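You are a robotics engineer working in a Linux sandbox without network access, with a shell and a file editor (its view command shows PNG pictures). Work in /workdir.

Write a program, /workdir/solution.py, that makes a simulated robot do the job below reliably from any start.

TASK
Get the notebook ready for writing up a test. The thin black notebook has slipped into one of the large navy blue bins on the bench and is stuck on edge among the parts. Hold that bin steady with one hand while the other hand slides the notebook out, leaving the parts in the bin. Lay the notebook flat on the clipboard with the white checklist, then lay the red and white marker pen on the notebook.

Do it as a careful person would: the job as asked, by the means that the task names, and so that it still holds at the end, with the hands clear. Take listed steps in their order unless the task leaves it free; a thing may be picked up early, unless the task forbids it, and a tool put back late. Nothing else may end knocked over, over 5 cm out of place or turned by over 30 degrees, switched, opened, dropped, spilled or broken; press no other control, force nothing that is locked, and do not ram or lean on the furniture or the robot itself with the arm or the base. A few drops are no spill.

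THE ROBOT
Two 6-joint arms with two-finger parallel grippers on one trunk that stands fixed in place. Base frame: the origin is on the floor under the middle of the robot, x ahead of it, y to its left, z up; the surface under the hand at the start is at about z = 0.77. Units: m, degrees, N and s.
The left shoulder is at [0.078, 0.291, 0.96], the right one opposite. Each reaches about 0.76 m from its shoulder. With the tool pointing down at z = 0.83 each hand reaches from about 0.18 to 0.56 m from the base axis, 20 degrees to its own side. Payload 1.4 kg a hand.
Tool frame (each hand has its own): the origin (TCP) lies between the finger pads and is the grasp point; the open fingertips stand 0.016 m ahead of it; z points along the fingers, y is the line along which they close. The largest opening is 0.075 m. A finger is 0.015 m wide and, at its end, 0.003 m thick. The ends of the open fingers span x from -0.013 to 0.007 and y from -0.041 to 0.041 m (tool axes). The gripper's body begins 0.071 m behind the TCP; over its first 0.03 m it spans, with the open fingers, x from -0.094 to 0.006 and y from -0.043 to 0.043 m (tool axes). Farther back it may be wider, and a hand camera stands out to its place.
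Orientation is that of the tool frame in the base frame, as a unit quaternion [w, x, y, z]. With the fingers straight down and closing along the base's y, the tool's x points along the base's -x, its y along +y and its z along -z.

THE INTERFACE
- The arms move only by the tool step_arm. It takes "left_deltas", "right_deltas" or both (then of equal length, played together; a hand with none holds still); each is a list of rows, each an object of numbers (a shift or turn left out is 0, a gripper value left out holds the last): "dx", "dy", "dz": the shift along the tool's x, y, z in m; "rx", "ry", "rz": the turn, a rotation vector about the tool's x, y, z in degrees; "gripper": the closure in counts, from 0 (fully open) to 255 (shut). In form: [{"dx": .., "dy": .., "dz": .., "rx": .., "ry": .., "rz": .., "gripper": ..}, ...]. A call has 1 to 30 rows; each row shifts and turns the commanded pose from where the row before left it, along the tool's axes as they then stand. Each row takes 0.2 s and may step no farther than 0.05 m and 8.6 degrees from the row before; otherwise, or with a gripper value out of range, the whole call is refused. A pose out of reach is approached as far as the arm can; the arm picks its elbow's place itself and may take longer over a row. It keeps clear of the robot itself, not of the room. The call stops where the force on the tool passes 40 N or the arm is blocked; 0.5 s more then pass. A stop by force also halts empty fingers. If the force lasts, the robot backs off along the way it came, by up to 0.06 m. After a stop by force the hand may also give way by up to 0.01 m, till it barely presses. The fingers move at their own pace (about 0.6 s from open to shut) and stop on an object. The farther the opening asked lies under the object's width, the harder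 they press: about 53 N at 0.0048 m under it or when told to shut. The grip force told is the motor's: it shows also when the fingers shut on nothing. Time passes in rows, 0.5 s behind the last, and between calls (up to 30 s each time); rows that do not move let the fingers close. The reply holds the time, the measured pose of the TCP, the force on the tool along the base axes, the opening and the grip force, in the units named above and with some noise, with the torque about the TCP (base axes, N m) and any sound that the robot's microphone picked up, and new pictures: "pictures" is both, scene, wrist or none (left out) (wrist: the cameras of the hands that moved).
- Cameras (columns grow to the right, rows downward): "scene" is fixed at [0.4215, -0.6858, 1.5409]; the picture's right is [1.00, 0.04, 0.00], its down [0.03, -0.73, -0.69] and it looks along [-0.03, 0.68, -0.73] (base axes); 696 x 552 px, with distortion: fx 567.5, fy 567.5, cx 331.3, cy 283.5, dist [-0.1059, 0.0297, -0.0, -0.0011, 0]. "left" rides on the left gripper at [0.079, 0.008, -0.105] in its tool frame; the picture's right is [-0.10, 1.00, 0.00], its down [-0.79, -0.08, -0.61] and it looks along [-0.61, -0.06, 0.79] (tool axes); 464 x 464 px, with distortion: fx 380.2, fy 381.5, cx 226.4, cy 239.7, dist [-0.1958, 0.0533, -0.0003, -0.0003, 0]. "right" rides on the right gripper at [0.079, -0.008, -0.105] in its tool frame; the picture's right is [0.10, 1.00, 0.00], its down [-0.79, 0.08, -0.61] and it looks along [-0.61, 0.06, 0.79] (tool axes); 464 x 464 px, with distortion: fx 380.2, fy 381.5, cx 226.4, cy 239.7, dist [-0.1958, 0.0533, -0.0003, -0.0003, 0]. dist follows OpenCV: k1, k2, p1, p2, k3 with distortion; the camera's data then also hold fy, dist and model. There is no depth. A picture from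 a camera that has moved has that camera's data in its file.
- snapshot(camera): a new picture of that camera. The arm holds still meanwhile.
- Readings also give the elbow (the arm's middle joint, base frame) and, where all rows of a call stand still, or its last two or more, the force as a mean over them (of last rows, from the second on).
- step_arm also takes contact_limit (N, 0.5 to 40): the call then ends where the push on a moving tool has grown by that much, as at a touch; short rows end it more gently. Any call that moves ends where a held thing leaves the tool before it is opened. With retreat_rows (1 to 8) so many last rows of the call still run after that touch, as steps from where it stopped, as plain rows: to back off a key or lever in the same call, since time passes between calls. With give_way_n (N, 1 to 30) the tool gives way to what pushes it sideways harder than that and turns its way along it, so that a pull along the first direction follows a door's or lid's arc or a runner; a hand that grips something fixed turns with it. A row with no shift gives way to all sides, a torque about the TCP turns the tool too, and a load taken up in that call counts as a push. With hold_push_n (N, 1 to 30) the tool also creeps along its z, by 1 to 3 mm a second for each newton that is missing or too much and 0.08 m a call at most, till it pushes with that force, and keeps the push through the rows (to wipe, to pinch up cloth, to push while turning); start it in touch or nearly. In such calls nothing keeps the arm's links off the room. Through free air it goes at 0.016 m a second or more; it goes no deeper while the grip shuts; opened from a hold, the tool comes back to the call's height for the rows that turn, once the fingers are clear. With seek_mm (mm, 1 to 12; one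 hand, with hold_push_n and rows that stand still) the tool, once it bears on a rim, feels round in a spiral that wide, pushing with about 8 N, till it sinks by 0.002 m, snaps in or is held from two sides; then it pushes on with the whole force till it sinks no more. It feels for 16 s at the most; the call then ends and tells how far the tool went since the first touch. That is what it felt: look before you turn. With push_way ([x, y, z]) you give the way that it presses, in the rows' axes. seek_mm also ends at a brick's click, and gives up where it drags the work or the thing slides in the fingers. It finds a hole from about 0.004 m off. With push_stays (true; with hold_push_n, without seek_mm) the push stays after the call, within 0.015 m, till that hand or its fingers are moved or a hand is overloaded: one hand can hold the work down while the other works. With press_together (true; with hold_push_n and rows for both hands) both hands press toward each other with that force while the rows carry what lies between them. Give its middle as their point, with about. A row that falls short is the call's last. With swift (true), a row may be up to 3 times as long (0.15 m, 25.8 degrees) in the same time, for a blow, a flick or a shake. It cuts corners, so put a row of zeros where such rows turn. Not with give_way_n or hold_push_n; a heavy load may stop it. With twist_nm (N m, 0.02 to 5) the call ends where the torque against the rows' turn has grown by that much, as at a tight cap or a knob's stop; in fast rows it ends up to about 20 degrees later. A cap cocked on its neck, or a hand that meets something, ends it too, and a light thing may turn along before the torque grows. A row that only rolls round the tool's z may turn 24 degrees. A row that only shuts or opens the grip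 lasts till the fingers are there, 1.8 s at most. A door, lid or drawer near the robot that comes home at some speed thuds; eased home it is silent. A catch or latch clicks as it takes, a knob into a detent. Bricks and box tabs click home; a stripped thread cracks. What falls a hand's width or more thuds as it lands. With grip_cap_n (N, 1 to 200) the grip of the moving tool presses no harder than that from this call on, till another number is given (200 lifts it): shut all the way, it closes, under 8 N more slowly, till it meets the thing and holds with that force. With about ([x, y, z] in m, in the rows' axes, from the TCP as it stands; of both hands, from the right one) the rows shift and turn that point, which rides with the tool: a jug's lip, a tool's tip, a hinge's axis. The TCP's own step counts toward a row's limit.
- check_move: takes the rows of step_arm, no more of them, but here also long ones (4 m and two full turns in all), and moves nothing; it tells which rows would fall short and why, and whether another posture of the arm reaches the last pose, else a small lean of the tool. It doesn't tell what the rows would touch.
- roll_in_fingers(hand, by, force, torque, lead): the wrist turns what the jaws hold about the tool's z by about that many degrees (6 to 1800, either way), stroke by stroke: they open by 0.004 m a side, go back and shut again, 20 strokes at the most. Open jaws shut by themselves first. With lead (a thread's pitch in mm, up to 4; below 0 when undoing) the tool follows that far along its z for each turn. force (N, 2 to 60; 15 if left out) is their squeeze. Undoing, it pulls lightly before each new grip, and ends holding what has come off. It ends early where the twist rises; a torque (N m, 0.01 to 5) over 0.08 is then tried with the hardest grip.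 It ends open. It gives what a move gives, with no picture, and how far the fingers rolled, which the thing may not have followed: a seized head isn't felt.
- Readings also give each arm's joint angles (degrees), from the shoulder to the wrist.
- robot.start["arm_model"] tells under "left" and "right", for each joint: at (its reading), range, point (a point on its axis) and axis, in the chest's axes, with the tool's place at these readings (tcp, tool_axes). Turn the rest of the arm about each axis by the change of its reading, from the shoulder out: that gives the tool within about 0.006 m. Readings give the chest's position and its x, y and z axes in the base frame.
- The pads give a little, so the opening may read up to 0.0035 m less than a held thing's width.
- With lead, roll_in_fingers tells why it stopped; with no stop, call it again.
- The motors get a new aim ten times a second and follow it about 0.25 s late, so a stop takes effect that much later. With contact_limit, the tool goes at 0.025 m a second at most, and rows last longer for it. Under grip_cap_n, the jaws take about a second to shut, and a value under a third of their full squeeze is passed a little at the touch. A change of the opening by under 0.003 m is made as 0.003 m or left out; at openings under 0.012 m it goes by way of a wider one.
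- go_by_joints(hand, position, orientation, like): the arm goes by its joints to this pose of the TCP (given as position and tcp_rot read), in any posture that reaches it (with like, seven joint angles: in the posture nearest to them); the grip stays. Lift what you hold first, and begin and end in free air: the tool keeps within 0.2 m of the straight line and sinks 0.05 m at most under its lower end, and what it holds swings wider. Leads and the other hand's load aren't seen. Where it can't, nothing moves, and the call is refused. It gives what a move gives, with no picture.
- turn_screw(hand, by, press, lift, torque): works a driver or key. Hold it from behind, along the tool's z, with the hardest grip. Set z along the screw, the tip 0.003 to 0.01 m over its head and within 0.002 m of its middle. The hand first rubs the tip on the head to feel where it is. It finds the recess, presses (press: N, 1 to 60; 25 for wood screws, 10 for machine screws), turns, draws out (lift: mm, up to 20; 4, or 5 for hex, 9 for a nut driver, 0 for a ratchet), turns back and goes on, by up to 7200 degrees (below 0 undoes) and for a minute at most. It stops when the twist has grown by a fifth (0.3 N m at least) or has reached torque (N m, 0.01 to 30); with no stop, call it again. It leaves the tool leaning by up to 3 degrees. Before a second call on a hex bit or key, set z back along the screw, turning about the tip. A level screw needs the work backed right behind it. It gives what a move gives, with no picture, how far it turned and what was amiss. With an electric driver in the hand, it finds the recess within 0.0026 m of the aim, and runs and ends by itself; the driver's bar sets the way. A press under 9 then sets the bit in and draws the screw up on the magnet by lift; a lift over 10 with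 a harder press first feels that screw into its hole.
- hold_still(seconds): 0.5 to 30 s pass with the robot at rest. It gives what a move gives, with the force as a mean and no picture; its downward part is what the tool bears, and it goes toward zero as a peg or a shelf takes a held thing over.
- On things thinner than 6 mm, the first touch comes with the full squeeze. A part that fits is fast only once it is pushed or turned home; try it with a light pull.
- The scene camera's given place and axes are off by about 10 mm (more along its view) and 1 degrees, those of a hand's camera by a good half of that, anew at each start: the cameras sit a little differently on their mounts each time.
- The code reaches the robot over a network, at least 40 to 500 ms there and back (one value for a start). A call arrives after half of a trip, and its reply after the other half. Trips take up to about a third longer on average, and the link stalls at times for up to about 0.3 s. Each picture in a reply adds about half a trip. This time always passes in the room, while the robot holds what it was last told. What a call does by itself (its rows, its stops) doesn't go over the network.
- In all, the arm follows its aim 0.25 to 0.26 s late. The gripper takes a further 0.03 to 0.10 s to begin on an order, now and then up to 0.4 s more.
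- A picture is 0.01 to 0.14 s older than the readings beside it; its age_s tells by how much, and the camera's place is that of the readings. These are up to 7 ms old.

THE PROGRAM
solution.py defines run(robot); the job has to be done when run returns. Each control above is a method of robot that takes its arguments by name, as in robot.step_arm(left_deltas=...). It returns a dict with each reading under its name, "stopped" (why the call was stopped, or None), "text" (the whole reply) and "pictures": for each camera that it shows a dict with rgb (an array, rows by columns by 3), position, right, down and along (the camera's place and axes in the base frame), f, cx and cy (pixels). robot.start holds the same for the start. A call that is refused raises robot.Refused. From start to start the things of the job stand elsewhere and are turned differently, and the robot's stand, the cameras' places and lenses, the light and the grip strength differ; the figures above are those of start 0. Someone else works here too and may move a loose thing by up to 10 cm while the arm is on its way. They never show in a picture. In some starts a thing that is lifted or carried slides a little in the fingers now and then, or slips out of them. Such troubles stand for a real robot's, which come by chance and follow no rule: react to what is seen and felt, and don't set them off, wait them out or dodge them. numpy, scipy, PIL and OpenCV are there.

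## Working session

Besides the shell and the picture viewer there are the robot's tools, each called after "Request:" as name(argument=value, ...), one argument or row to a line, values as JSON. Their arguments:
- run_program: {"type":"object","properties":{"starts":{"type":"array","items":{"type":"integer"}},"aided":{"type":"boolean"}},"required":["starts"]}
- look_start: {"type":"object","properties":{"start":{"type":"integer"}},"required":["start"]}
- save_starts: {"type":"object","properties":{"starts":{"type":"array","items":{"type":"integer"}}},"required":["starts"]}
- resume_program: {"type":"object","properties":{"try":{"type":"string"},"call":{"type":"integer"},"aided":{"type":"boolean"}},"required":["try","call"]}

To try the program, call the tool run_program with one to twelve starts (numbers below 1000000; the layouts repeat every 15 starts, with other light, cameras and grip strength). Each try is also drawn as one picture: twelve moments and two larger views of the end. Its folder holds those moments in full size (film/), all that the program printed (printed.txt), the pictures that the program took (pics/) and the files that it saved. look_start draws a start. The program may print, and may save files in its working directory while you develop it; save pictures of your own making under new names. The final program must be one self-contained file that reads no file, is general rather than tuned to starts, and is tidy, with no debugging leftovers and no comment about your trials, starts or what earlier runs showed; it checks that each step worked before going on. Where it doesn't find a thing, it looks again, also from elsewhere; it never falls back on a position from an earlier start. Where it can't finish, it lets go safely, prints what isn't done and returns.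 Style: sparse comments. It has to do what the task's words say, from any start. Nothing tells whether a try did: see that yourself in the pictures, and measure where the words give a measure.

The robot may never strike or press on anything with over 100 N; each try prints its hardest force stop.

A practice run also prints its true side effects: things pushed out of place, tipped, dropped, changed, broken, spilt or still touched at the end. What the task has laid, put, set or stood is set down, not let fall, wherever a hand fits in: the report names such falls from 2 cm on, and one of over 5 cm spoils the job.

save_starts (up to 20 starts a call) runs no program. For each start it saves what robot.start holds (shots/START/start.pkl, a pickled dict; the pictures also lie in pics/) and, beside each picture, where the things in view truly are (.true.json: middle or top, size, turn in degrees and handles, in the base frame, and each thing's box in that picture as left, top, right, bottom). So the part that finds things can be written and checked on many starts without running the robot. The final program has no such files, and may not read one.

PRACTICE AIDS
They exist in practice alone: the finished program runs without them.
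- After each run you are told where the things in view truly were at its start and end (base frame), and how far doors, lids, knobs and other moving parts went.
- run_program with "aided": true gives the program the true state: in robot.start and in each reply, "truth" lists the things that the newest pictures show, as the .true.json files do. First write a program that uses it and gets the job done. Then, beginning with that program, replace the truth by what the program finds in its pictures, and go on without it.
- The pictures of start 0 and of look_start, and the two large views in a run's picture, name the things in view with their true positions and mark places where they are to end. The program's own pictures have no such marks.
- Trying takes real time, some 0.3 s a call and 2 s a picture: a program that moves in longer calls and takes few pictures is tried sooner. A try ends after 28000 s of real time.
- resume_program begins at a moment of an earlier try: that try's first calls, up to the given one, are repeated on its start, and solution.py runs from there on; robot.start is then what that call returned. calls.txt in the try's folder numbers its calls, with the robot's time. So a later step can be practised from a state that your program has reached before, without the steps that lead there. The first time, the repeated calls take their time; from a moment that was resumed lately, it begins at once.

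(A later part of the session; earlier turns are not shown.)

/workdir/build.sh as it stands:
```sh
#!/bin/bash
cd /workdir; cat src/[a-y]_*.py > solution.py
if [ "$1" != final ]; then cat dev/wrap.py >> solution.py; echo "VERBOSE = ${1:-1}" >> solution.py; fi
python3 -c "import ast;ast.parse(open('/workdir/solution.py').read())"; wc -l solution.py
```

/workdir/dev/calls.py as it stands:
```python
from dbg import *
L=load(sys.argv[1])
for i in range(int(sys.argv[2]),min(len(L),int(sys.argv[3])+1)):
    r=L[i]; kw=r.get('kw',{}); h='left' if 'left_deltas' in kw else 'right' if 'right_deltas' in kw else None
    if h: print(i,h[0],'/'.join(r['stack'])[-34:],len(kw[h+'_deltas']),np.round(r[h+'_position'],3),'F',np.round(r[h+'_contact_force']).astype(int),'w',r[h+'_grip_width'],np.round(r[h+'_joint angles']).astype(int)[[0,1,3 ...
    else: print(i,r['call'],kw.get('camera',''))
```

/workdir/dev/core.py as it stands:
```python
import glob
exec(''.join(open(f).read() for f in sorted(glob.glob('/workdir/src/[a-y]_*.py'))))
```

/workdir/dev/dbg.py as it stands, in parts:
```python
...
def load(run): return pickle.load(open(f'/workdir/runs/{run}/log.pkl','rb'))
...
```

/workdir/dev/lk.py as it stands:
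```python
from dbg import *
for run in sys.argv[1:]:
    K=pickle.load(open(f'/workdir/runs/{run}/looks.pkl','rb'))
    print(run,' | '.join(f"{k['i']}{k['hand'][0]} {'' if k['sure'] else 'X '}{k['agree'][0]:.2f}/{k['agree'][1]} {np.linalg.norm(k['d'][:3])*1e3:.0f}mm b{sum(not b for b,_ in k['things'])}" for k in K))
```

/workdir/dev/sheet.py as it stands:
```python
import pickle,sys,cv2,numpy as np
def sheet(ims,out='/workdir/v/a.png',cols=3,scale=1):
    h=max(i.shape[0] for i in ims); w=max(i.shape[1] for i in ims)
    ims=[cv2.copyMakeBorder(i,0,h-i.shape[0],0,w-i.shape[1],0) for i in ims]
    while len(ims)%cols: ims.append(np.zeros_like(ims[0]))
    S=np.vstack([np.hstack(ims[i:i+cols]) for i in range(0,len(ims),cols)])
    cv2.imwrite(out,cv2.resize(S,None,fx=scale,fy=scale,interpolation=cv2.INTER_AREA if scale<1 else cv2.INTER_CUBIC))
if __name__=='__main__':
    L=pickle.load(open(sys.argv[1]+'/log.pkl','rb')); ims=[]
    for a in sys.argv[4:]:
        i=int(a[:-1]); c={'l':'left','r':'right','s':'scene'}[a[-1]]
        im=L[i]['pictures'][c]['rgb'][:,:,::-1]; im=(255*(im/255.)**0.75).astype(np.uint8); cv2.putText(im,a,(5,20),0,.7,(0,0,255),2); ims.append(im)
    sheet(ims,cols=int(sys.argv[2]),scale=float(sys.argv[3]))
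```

```bash
cd /workdir && ./build.sh 0
```

```text
1428 solution.py
```

Request:
run_program(
  starts=[1,3,5,13],
)

```text
start 1: the program ran to its end; ended at 231 s after 142 calls; force stops 0; side effects: none; picture: runs/013_start1/film.png
truly, at the start (base frame, m): large navy bin middle [0.714, 0.065, 0.82], turned -116.0 degrees; notebook middle [0.687, 0.088, 0.836], turned -98.0 degrees; clipboard middle [0.355, -0.168, 0.779], turned -26.0 degrees; marker pen middle [0.395, 0.065, 0.779], turned 178.0 degrees; small motor middle [0.502, -0.233, 0.811], turned -116.0 degrees; nylon bush middle [0.56, -0.111, 0.811], turned -116.0 degrees; small solenoid middle [0.552, -0.255, 0.811], turned -116.0 degrees; small solenoid middle [0.433, -0.377, 0.811], turned -116.0 degrees; small solenoid middle [0.595, -0.038, 0.811], turned -116.0 degrees; small motor middle [0.6, -0.155, 0.811], turned -116.0 degrees; large navy bin middle [0.552, -0.273, 0.82], turned -116.0 degrees; large navy bin middle [0.606, -0.161, 0.82], turned -116.0 degrees; small motor middle [0.654, 0.084, 0.811], turned -116.0 degrees; nylon bush middle [0.489, -0.387, 0.811], turned -116.0 degrees; nylon bush middle [0.645, -0.062, 0.811], turned -116.0 degrees; nylon bush middle [0.598, -0.287, 0.811], turned -116.0 degrees
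truly, at the end (base frame, m): large navy bin middle [0.715, 0.064, 0.82], turned -115.0 degrees; notebook middle [0.336, -0.193, 0.78], turned -82.0 degrees; clipboard middle [0.355, -0.168, 0.779], turned -26.0 degrees; marker pen middle [0.395, 0.065, 0.779], turned 178.0 degrees; wooden strip middle [0.23, -0.48, 0.775], turned -116.0 degrees; small solenoid middle [0.433, -0.377, 0.811], turned -116.0 degrees; nylon bush middle [0.489, -0.387, 0.811], turned -116.0 degrees; large navy bin middle [0.498, -0.386, 0.82], turned -116.0 degrees; small motor middle [0.537, -0.415, 0.811], turned -116.0 degrees; small motor middle [0.502, -0.233, 0.811], turned -116.0 degrees; small solenoid middle [0.552, -0.255, 0.811], turned -116.0 degrees; large navy bin middle [0.552, -0.273, 0.82], turned -116.0 degrees; small sky blue bin middle [0.634, -0.496, 1.074], turned -116.0 degrees; nylon bush middle [0.598, -0.287, 0.811], turned -116.0 degrees
# 94 lay_book/slide/follow ['right hand out of reach, approached as far as the arm can: row 2 (row 2: the arm would mee']
Trouble: the right arm was stopped: out of reach
# 107 lay_book/slide/follow ['right hand out of reach, approached as far as the arm can: row 1 (row 1: the arm would mee']
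Trouble: the right arm was stopped: out of reach
# 120 lay_book/slide/follow ['right hand out of reach, approached as far as the arm can: row 2 (row 2: the arm would mee']
Trouble: the right arm was stopped: out of reach
# 133 lay_book/slide/follow ['right hand out of reach, approached as far as the arm can: row 2 (row 2: the arm would mee']
Trouble: the right arm was stopped: out of reach
# 134 clear/put_down/slide/follow ['right hand out of reach, approached as far as the arm can: row 1 (row 1: the arm would mee']
Trouble: the right arm was stopped: out of reach
Not done: lay the notebook on the clipboard; lay the marker on the notebook
calls 143 time 231.3

start 3: the program ran to its end; ended at 209 s after 118 calls; force stops 0; side effects: log book on the floor; log book was dropped, not set down; log book doesn't lie flat; notebook was let fall 76 cm into its place; picture: runs/013_start3/film.png
truly, at the start (base frame, m): large navy bin middle [0.714, 0.065, 0.82], turned -116.0 degrees; notebook middle [0.687, 0.088, 0.836], turned -98.0 degrees; clipboard middle [0.355, -0.168, 0.779], turned -26.0 degrees; marker pen middle [0.464, 0.191, 0.779], turned 29.0 degrees; small solenoid middle [0.433, -0.377, 0.811], turned -116.0 degrees; small motor middle [0.502, -0.232, 0.811], turned -116.0 degrees; nylon bush middle [0.489, -0.387, 0.811], turned -116.0 degrees; large navy bin middle [0.499, -0.386, 0.82], turned -116.0 degrees; small solenoid middle [0.552, -0.255, 0.811], turned -116.0 degrees; large navy bin middle [0.553, -0.273, 0.82], turned -116.0 degrees; small motor middle [0.537, -0.415, 0.811], turned -116.0 degrees; nylon bush middle [0.598, -0.287, 0.811], turned -116.0 degrees; nylon bush middle [0.56, -0.111, 0.811], turned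 -116.0 degrees; small motor middle [0.6, -0.155, 0.811], turned -116.0 degrees; large navy bin middle [0.606, -0.16, 0.82], turned -116.0 degrees; wooden strip middle [0.23, -0.48, 0.775], turned -115.0 degrees
truly, at the end (base frame, m): large navy bin middle [0.713, 0.065, 0.82], turned -116.0 degrees; clipboard middle [0.355, -0.168, 0.779], turned -26.0 degrees; marker pen middle [0.464, 0.191, 0.779], turned 29.0 degrees; wooden strip middle [0.23, -0.48, 0.775], turned -115.0 degrees; small solenoid middle [0.433, -0.377, 0.811], turned -116.0 degrees; nylon bush middle [0.489, -0.387, 0.811], turned -116.0 degrees; large navy bin middle [0.499, -0.386, 0.82], turned -116.0 degrees; small motor middle [0.537, -0.415, 0.811], turned -116.0 degrees; small motor middle [0.502, -0.232, 0.811], turned -116.0 degrees; small solenoid middle [0.552, -0.255, 0.811], turned -116.0 degrees; large navy bin middle [0.553, -0.273, 0.82], turned -116.0 degrees; small sky blue bin middle [0.634, -0.496, 1.074], turned -116.0 degrees; nylon bush middle [0.598, -0.287, 0.811], turned -116.0 degrees
truly, parts that move: top workshop drawer slides from 0 (shut) to 400 (open) mm: 0 at the start, 0 to 0 on the way, 0 at the end
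Trouble: the right hand cannot reach [ 0.36  -0.243  0.924]
Trouble: the right hand cannot reach [ 0.36  -0.243  0.924]
Trouble: the right hand cannot reach [ 0.36  -0.243  0.924]
Trouble: the right hand cannot reach [ 0.36  -0.243  0.924]
Trouble: the right hand is held up
Not done: lay the notebook on the clipboard; lay the marker on the notebook
calls 119 time 209.0

start 5: the program ran to its end; ended at 303 s after 169 calls; force stops 0; side effects: none; picture: runs/013_start5/film.png
truly, at the start (base frame, m): large navy bin middle [0.714, 0.065, 0.82], turned -116.0 degrees; notebook middle [0.687, 0.088, 0.836], turned -98.0 degrees; clipboard middle [0.355, -0.168, 0.779], turned -26.0 degrees; marker pen middle [0.508, 0.286, 0.779], turned 112.0 degrees; small motor middle [0.502, -0.233, 0.811], turned -116.0 degrees; nylon bush middle [0.56, -0.111, 0.811], turned -116.0 degrees; small solenoid middle [0.433, -0.377, 0.811], turned -116.0 degrees; small solenoid middle [0.552, -0.255, 0.811], turned -116.0 degrees; small solenoid middle [0.595, -0.038, 0.811], turned -116.0 degrees; small motor middle [0.6, -0.155, 0.811], turned -116.0 degrees; large navy bin middle [0.552, -0.273, 0.82], turned -116.0 degrees; small motor middle [0.654, 0.084, 0.811], turned -116.0 degrees; large navy bin middle [0.606, -0.161, 0.82], turned -116.0 degrees; nylon bush middle [0.489, -0.387, 0.811], turned -116.0 degrees; nylon bush middle [0.645, -0.062, 0.811], turned -116.0 degrees
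truly, at the end (base frame, m): large navy bin middle [0.715, 0.064, 0.82], turned -116.0 degrees; notebook middle [0.35, -0.172, 0.78], turned -66.0 degrees; clipboard middle [0.355, -0.168, 0.779], turned -26.0 degrees; marker pen middle [0.374, -0.166, 0.795], turned 23.0 degrees; wooden strip middle [0.23, -0.48, 0.775], turned -116.0 degrees; small solenoid middle [0.433, -0.377, 0.811], turned -116.0 degrees; nylon bush middle [0.489, -0.387, 0.811], turned -116.0 degrees; large navy bin middle [0.498, -0.386, 0.82], turned -116.0 degrees; small motor middle [0.537, -0.415, 0.811], turned -116.0 degrees; small motor middle [0.502, -0.233, 0.811], turned -116.0 degrees; small solenoid middle [0.552, -0.255, 0.811], turned -116.0 degrees; large navy bin middle [0.552, -0.273, 0.82], turned -116.0 degrees; small sky blue bin middle [0.634, -0.496, 1.074], turned -116.0 degrees; nylon bush middle [0.598, -0.287, 0.811], turned -116.0 degrees
truly, parts that move: top workshop drawer slides from 0 (shut) to 400 (open) mm: 0 at the start, 0 to 0 on the way, 0 at the end
Trouble: the notebook is out of reach
Trouble: the notebook is out of reach
Trouble: the notebook is out of reach
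Trouble: the notebook is out of reach
Not done: lay the marker on the notebook
calls 170 time 303.1

start 13: the program ran to its end; ended at 280 s after 147 calls; force stops 0; side effects: none; picture: runs/013_start13/film.png
truly, at the start (base frame, m): large navy bin middle [0.714, 0.065, 0.82], turned -116.0 degrees; notebook middle [0.687, 0.088, 0.836], turned -98.0 degrees; clipboard middle [0.355, -0.168, 0.779], turned -26.0 degrees; marker pen middle [0.426, 0.098, 0.779], turned 28.0 degrees; small motor middle [0.502, -0.232, 0.811], turned -116.0 degrees; nylon bush middle [0.56, -0.111, 0.811], turned -116.0 degrees; small solenoid middle [0.433, -0.377, 0.811], turned -116.0 degrees; small solenoid middle [0.552, -0.255, 0.811], turned -116.0 degrees; large navy bin middle [0.553, -0.273, 0.82], turned -116.0 degrees; small motor middle [0.6, -0.155, 0.811], turned -116.0 degrees; small solenoid middle [0.595, -0.038, 0.811], turned -116.0 degrees; nylon bush middle [0.489, -0.387, 0.811], turned -116.0 degrees; large navy bin middle [0.606, -0.16, 0.82], turned -116.0 degrees; large navy bin middle [0.499, -0.386, 0.82], turned -116.0 degrees; small motor middle [0.654, 0.084, 0.811], turned -116.0 degrees; wooden strip middle [0.23, -0.48, 0.775], turned -115.0 degrees
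truly, at the end (base frame, m): large navy bin middle [0.715, 0.065, 0.82], turned -115.0 degrees; notebook middle [0.316, -0.223, 0.78], turned -78.0 degrees; clipboard middle [0.355, -0.168, 0.779], turned -26.0 degrees; marker pen middle [0.426, 0.098, 0.779], turned 28.0 degrees; wooden strip middle [0.23, -0.48, 0.775], turned -115.0 degrees; small solenoid middle [0.433, -0.377, 0.811], turned -116.0 degrees; nylon bush middle [0.489, -0.387, 0.811], turned -116.0 degrees; large navy bin middle [0.499, -0.386, 0.82], turned -116.0 degrees; small motor middle [0.537, -0.415, 0.811], turned -116.0 degrees; small motor middle [0.502, -0.232, 0.811], turned -116.0 degrees; small solenoid middle [0.552, -0.255, 0.811], turned -116.0 degrees; large navy bin middle [0.553, -0.273, 0.82], turned -116.0 degrees; small sky blue bin middle [0.634, -0.496, 1.074], turned -116.0 degrees; nylon bush middle [0.598, -0.287, 0.811], turned -116.0 degrees
# 100 lay_book/slide/follow ['right hand out of reach, approached as far as the arm can: row 2 (row 2: the arm would mee']
Trouble: the right arm was stopped: out of reach
# 113 lay_book/slide/follow ['right hand out of reach, approached as far as the arm can: row 2 (row 2: the arm would mee']
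Trouble: the right arm was stopped: out of reach
# 126 lay_book/slide/follow ['right hand out of reach, approached as far as the arm can: row 2 (row 2: the arm would mee']
Trouble: the right arm was stopped: out of reach
# 139 lay_book/slide/follow ['right hand out of reach, approached as far as the arm can: row 2 (row 2: the arm would mee']
Trouble: the right arm was stopped: out of reach
# 140 clear/put_down/slide/follow ['right hand out of reach, approached as far as the arm can: row 1 (row 1: the arm would mee']
Trouble: the right arm was stopped: out of reach
Not done: lay the notebook on the clipboard; lay the marker on the notebook
calls 148 time 279.6
```

```bash
cd /workdir/dev && python3 - <<'E'
from dbg import *
for run,i in (('013_start1',94),('013_start13',100)):
    L=load(run); print([l for l in L[i]['text'].split('\n') if 'reach' in l], L[i]['right_joint angles'],L[i]['right_position'])
E
python3 lk.py 013_start1 013_start3 013_start5 013_start13; python3 calls.py 013_start3 72 100 | grep -v snapshot; python3 - <<'E'
import cv2,glob
from sheet import sheet
f=sorted(glob.glob('/workdir/runs/013_start1/film/*'))+sorted(glob.glob('/workdir/runs/013_start3/film/*')); print([x[-12:] for x in f])
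sheet([cv2.imread(f[i]) for i in (7,9,19,21)],cols=2,scale=1.2)
E
```

```text
["right hand out of reach, approached as far as the arm can: row 2 (row 2: the arm would meet the robot's body; short by 0.006 m and 0.0 degrees)"] [-23.9, 25.0, 0.0, 167.7, -55.8, 20.8, 46.1] [0.2961, -0.2223, 0.8507]
["right hand out of reach, approached as far as the arm can: row 2 (row 2: the arm would meet the robot's body; short by 0.003 m and 0.0 degrees)"] [-23.4, 24.9, 0.0, 163.6, -44.7, 18.2, 41.8] [0.297, -0.2203, 0.8498]
013_start1 6r 0.75/297 6mm b3 | 9r 0.94/291 9mm b4 | 12r 0.99/164 4mm b4 | 16l 0.93/279 11mm b5 | 19l 1.00/117 5mm b5 | 23r 0.94/203 3mm b5 | 26r 0.96/187 1mm b5 | 30l 0.99/206 1mm b5 | 33l 0.97/115 4mm b5 | 36l 0.95/199 1mm b5 | 39l 0.93/115 1mm b5 | 43l 0.90/105 1mm b5 | 51r 0.95/244 3mm b5 | 55r 0.92/200 2mm b5 | 84l 0.95/42 0mm b5 | 88r 0.98/226 8mm b5 | 92r 0.99/182 1mm b5 | 101r 0.99/215 1mm b5 | 105r 0.95/176 0mm b5 | 114r 0.99/216 1mm b5 | 118r 0.96/174 1mm b5 | 127r 0.98/215 1mm b5 | 131r 0.97/174 0mm b5
013_start3 6r 0.82/263 9mm b3 | 9r 1.00/239 9mm b4 | 12r 1.00/161 7mm b4 | 15r 1.00/153 1mm b4 | 19l 0.97/240 29mm b5 | 22l 0.96/150 7mm b5 | 27r 0.95/176 5mm b5 | 30r 0.96/154 3mm b5 | 35l 0.99/209 3mm b5 | 38l 0.98/121 6mm b5 | 41l 0.94/209 4mm b5 | 44l 0.92/119 2mm b5 | 48l 0.91/142 5mm b5 | 60r 0.92/257 8mm b5 | 65r 0.93/198 2mm b5 | 92l 0.93/46 0mm b5 | 96r 1.00/216 2mm b5 | 100r 0.99/181 2mm b5 | 106r 0.99/278 2mm b5
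013_start5 6r 0.80/203 6mm b2 | 9r 0.82/287 2mm b3 | 12r 0.86/295 2mm b4 | 15r 0.99/163 3mm b4 | 19l 0.98/244 9mm b5 | 22l 1.00/108 4mm b5 | 25l 0.99/172 1mm b5 | 29r 0.93/137 2mm b5 | 32r 0.89/124 1mm b5 | 35r 0.96/159 1mm b5 | 39l 1.00/208 1mm b5 | 42l 0.97/103 3mm b5 | 45l 0.99/200 3mm b5 | 48l 0.89/114 1mm b5 | 52l 0.92/102 1mm b5 | 60r 0.87/204 5mm b5 | 65r 0.84/202 2mm b5 | 92l 0.98/43 0mm b5 | 96r 1.00/194 3mm b5 | 100r 0.99/165 1mm b5 | 106r 0.98/342 1mm b5 | 110r 0.99/185 0mm b5 | 114r 0.99/169 1mm b5 | 131r 0.96/157 1mm b5 | 136l 1.00/61 3mm b5 | 139l X 1.00/2 0mm b5 | 151l 0.97/75 8mm b5
013_start13 6r 0.74/251 9mm b2 | 9r 0.81/249 7mm b3 | 12r 0.95/244 5mm b4 | 15r 1.00/155 6mm b4 | 19l 1.00/203 9mm b5 | 22l 0.98/105 8mm b5 | 25l 0.98/132 2mm b5 | 29r 0.87/176 3mm b5 | 32r 0.96/138 1mm b5 | 35r 0.98/172 2mm b5 | 39l 0.98/204 3mm b5 | 42l 0.96/106 1mm b5 | 45l 0.95/200 3mm b5 | 48l 0.86/115 2mm b5 | 52l 0.83/98 1mm b5 | 61r 0.96/273 6mm b5 | 65r 0.91/226 1mm b5 | 90l 0.98/43 0mm b5 | 94r 0.99/179 8mm b5 | 98r 0.99/147 1mm b5 | 107r 0.99/177 1mm b5 | 111r 0.99/150 1mm b5 | 120r 1.00/190 0mm b5 | 124r 0.99/150 2mm b5 | 133r 0.99/173 1mm b5 | 137r 0.99/149 2mm b5
72 r take_out_book/slide/follow 2 [0.619 0.086 0.895] F [ 3  1 -1] w 0.0125 [33 60 52 18 96 78] 
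73 r take_out_book/slide/follow 3 [0.607 0.082 0.907] F [ 5  2 -1] w 0.0125 [33 55 57 18 97 78] 
74 r take_out_book/slide/follow 3 [0.598 0.081 0.917] F [ 8  5 -1] w 0.0125 [33 52 60 18 97 79] 
75 r take_out_book/slide/follow 3 [0.586 0.081 0.929] F [ 8  6 -1] w 0.0125 [34 49 65 17 98 79] 
76 r take_out_book/slide/follow 2 [0.58  0.079 0.941] F [ 8  5 -1] w 0.0125 [34 46 66 18 98 79] 
77 r take_out_book/slide/follow 2 [0.566 0.076 0.948] F [ 7  4 -1] w 0.0125 [35 43 70 18 98 80] 
78 r take_out_book/slide/follow 2 [0.557 0.076 0.957] F [ 6  4 -1] w 0.0125 [36 40 73 17 99 80] 
79 r take_out_book/slide/follow 2 [0.55  0.076 0.972] F [ 7  5 -2] w 0.0125 [36 38 73 18 99 80] 
80 r take_out_book/slide/follow 2 [0.537 0.074 0.979] F [8 4 0] w 0.0125 [37 35 76 19 99 81] 
81 r take_out_book/slide/follow 2 [0.529 0.073 0.99 ] F [ 8  4 -1] w 0.0125 [ 37  33  77  20 100  81] 
82 r take_out_book/slide/follow 2 [0.518 0.07  0.999] F [ 3  0 -2] w 0.0125 [ 38  30  79  21 100  82] 
83 r take_out_book/travel/follow 12 [0.299 0.021 0.96 ] F [ 5  4 -2] w 0.0125 [ 34   6 122  10  52  52] 
84 r take_out_book/travel/follow 14 [ 0.313 -0.229  0.933] F [ 2 -1 -2] w 0.0125 [-23  -9 160 -15  22  41] 
85 l take_out_book/withdraw/open 3 [0.696 0.126 0.864] F [ 1  0 -1] w 0.0337 [14 59 56 11 84 -5] 
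86 l ake_out_book/withdraw/slide/follow 7 [0.681 0.134 0.873] F [11 -3  0] w 0.0337 [14 54 64 10 84 -6] 
87 l ake_out_book/withdraw/slide/follow 5 [0.664 0.142 0.891] F [ 4 -2 -2] w 0.0337 [13 48 71  8 83 -6] 
88 l ake_out_book/withdraw/slide/follow 3 [0.647 0.151 0.904] F [ 7 -2  0] w 0.0337 [13 42 78  7 83 -6] 
89 l ake_out_book/withdraw/slide/follow 3 [0.632 0.159 0.917] F [ 6 -2  0] w 0.0337 [12 38 82  7 82 -6] 
90 l take_out_book/withdraw/open 2 [0.632 0.16  0.917] F [ 5 -2  0] w 0.0749 [12 38 82  7 82 -6] 
91 l take_out_book/look/picture 5 [0.632 0.16  0.917] F [ 5 -2 -1] w 0.0749 [12 38 82  7 82 -6] 
93 l take_out_book/park/travel/follow 20 [0.251 0.41  1.013] F [ 1  2 -1] w 0.0749 [-30 -15 110  70  90   0] 
94 r lay_book/travel/follow 1 [ 0.313 -0.231  0.932] F [-3  2  1] w 0.0125 [-24  -8 160 -16  22  41] 
95 r lay_book/look/picture 5 [ 0.313 -0.231  0.932] F [-1  1  0] w 0.0125 [-24  -7 160 -16  22  41] 
97 r lay_book/slide/follow 4 [ 0.313 -0.231  0.905] F [-1  0  1] w 0.0125 [-24   2 163 -29  21  42] 
98 r lay_book/slide/follow 5 [ 0.313 -0.23   0.871] F [-2 -2  2] w 0.0125 [-24  14 164 -43  21  40] 
99 r lay_book/look/picture 5 [ 0.313 -0.23   0.872] F [ 0 -2  1] w 0.0125 [-24  14 164 -43  21  40] 
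['lm/00_0s.png', 'm/01_14s.png', 'm/02_30s.png', 'm/03_42s.png', 'm/04_61s.png', 'm/05_86s.png', '/06_105s.png', '/07_125s.png', '/08_150s.png', '/09_169s.png', '/10_198s.png', '/11_231s.png', 'lm/00_0s.png', 'm/01_17s.png', 'm/02_28s.png', 'm/03_48s.png', 'm/04_69s.png', 'm/05_84s.png', '/06_106s.png', '/07_119s.png', '/08_141s.png', '/09_169s.png', '/10_188s.png', '/11_209s.png']
```

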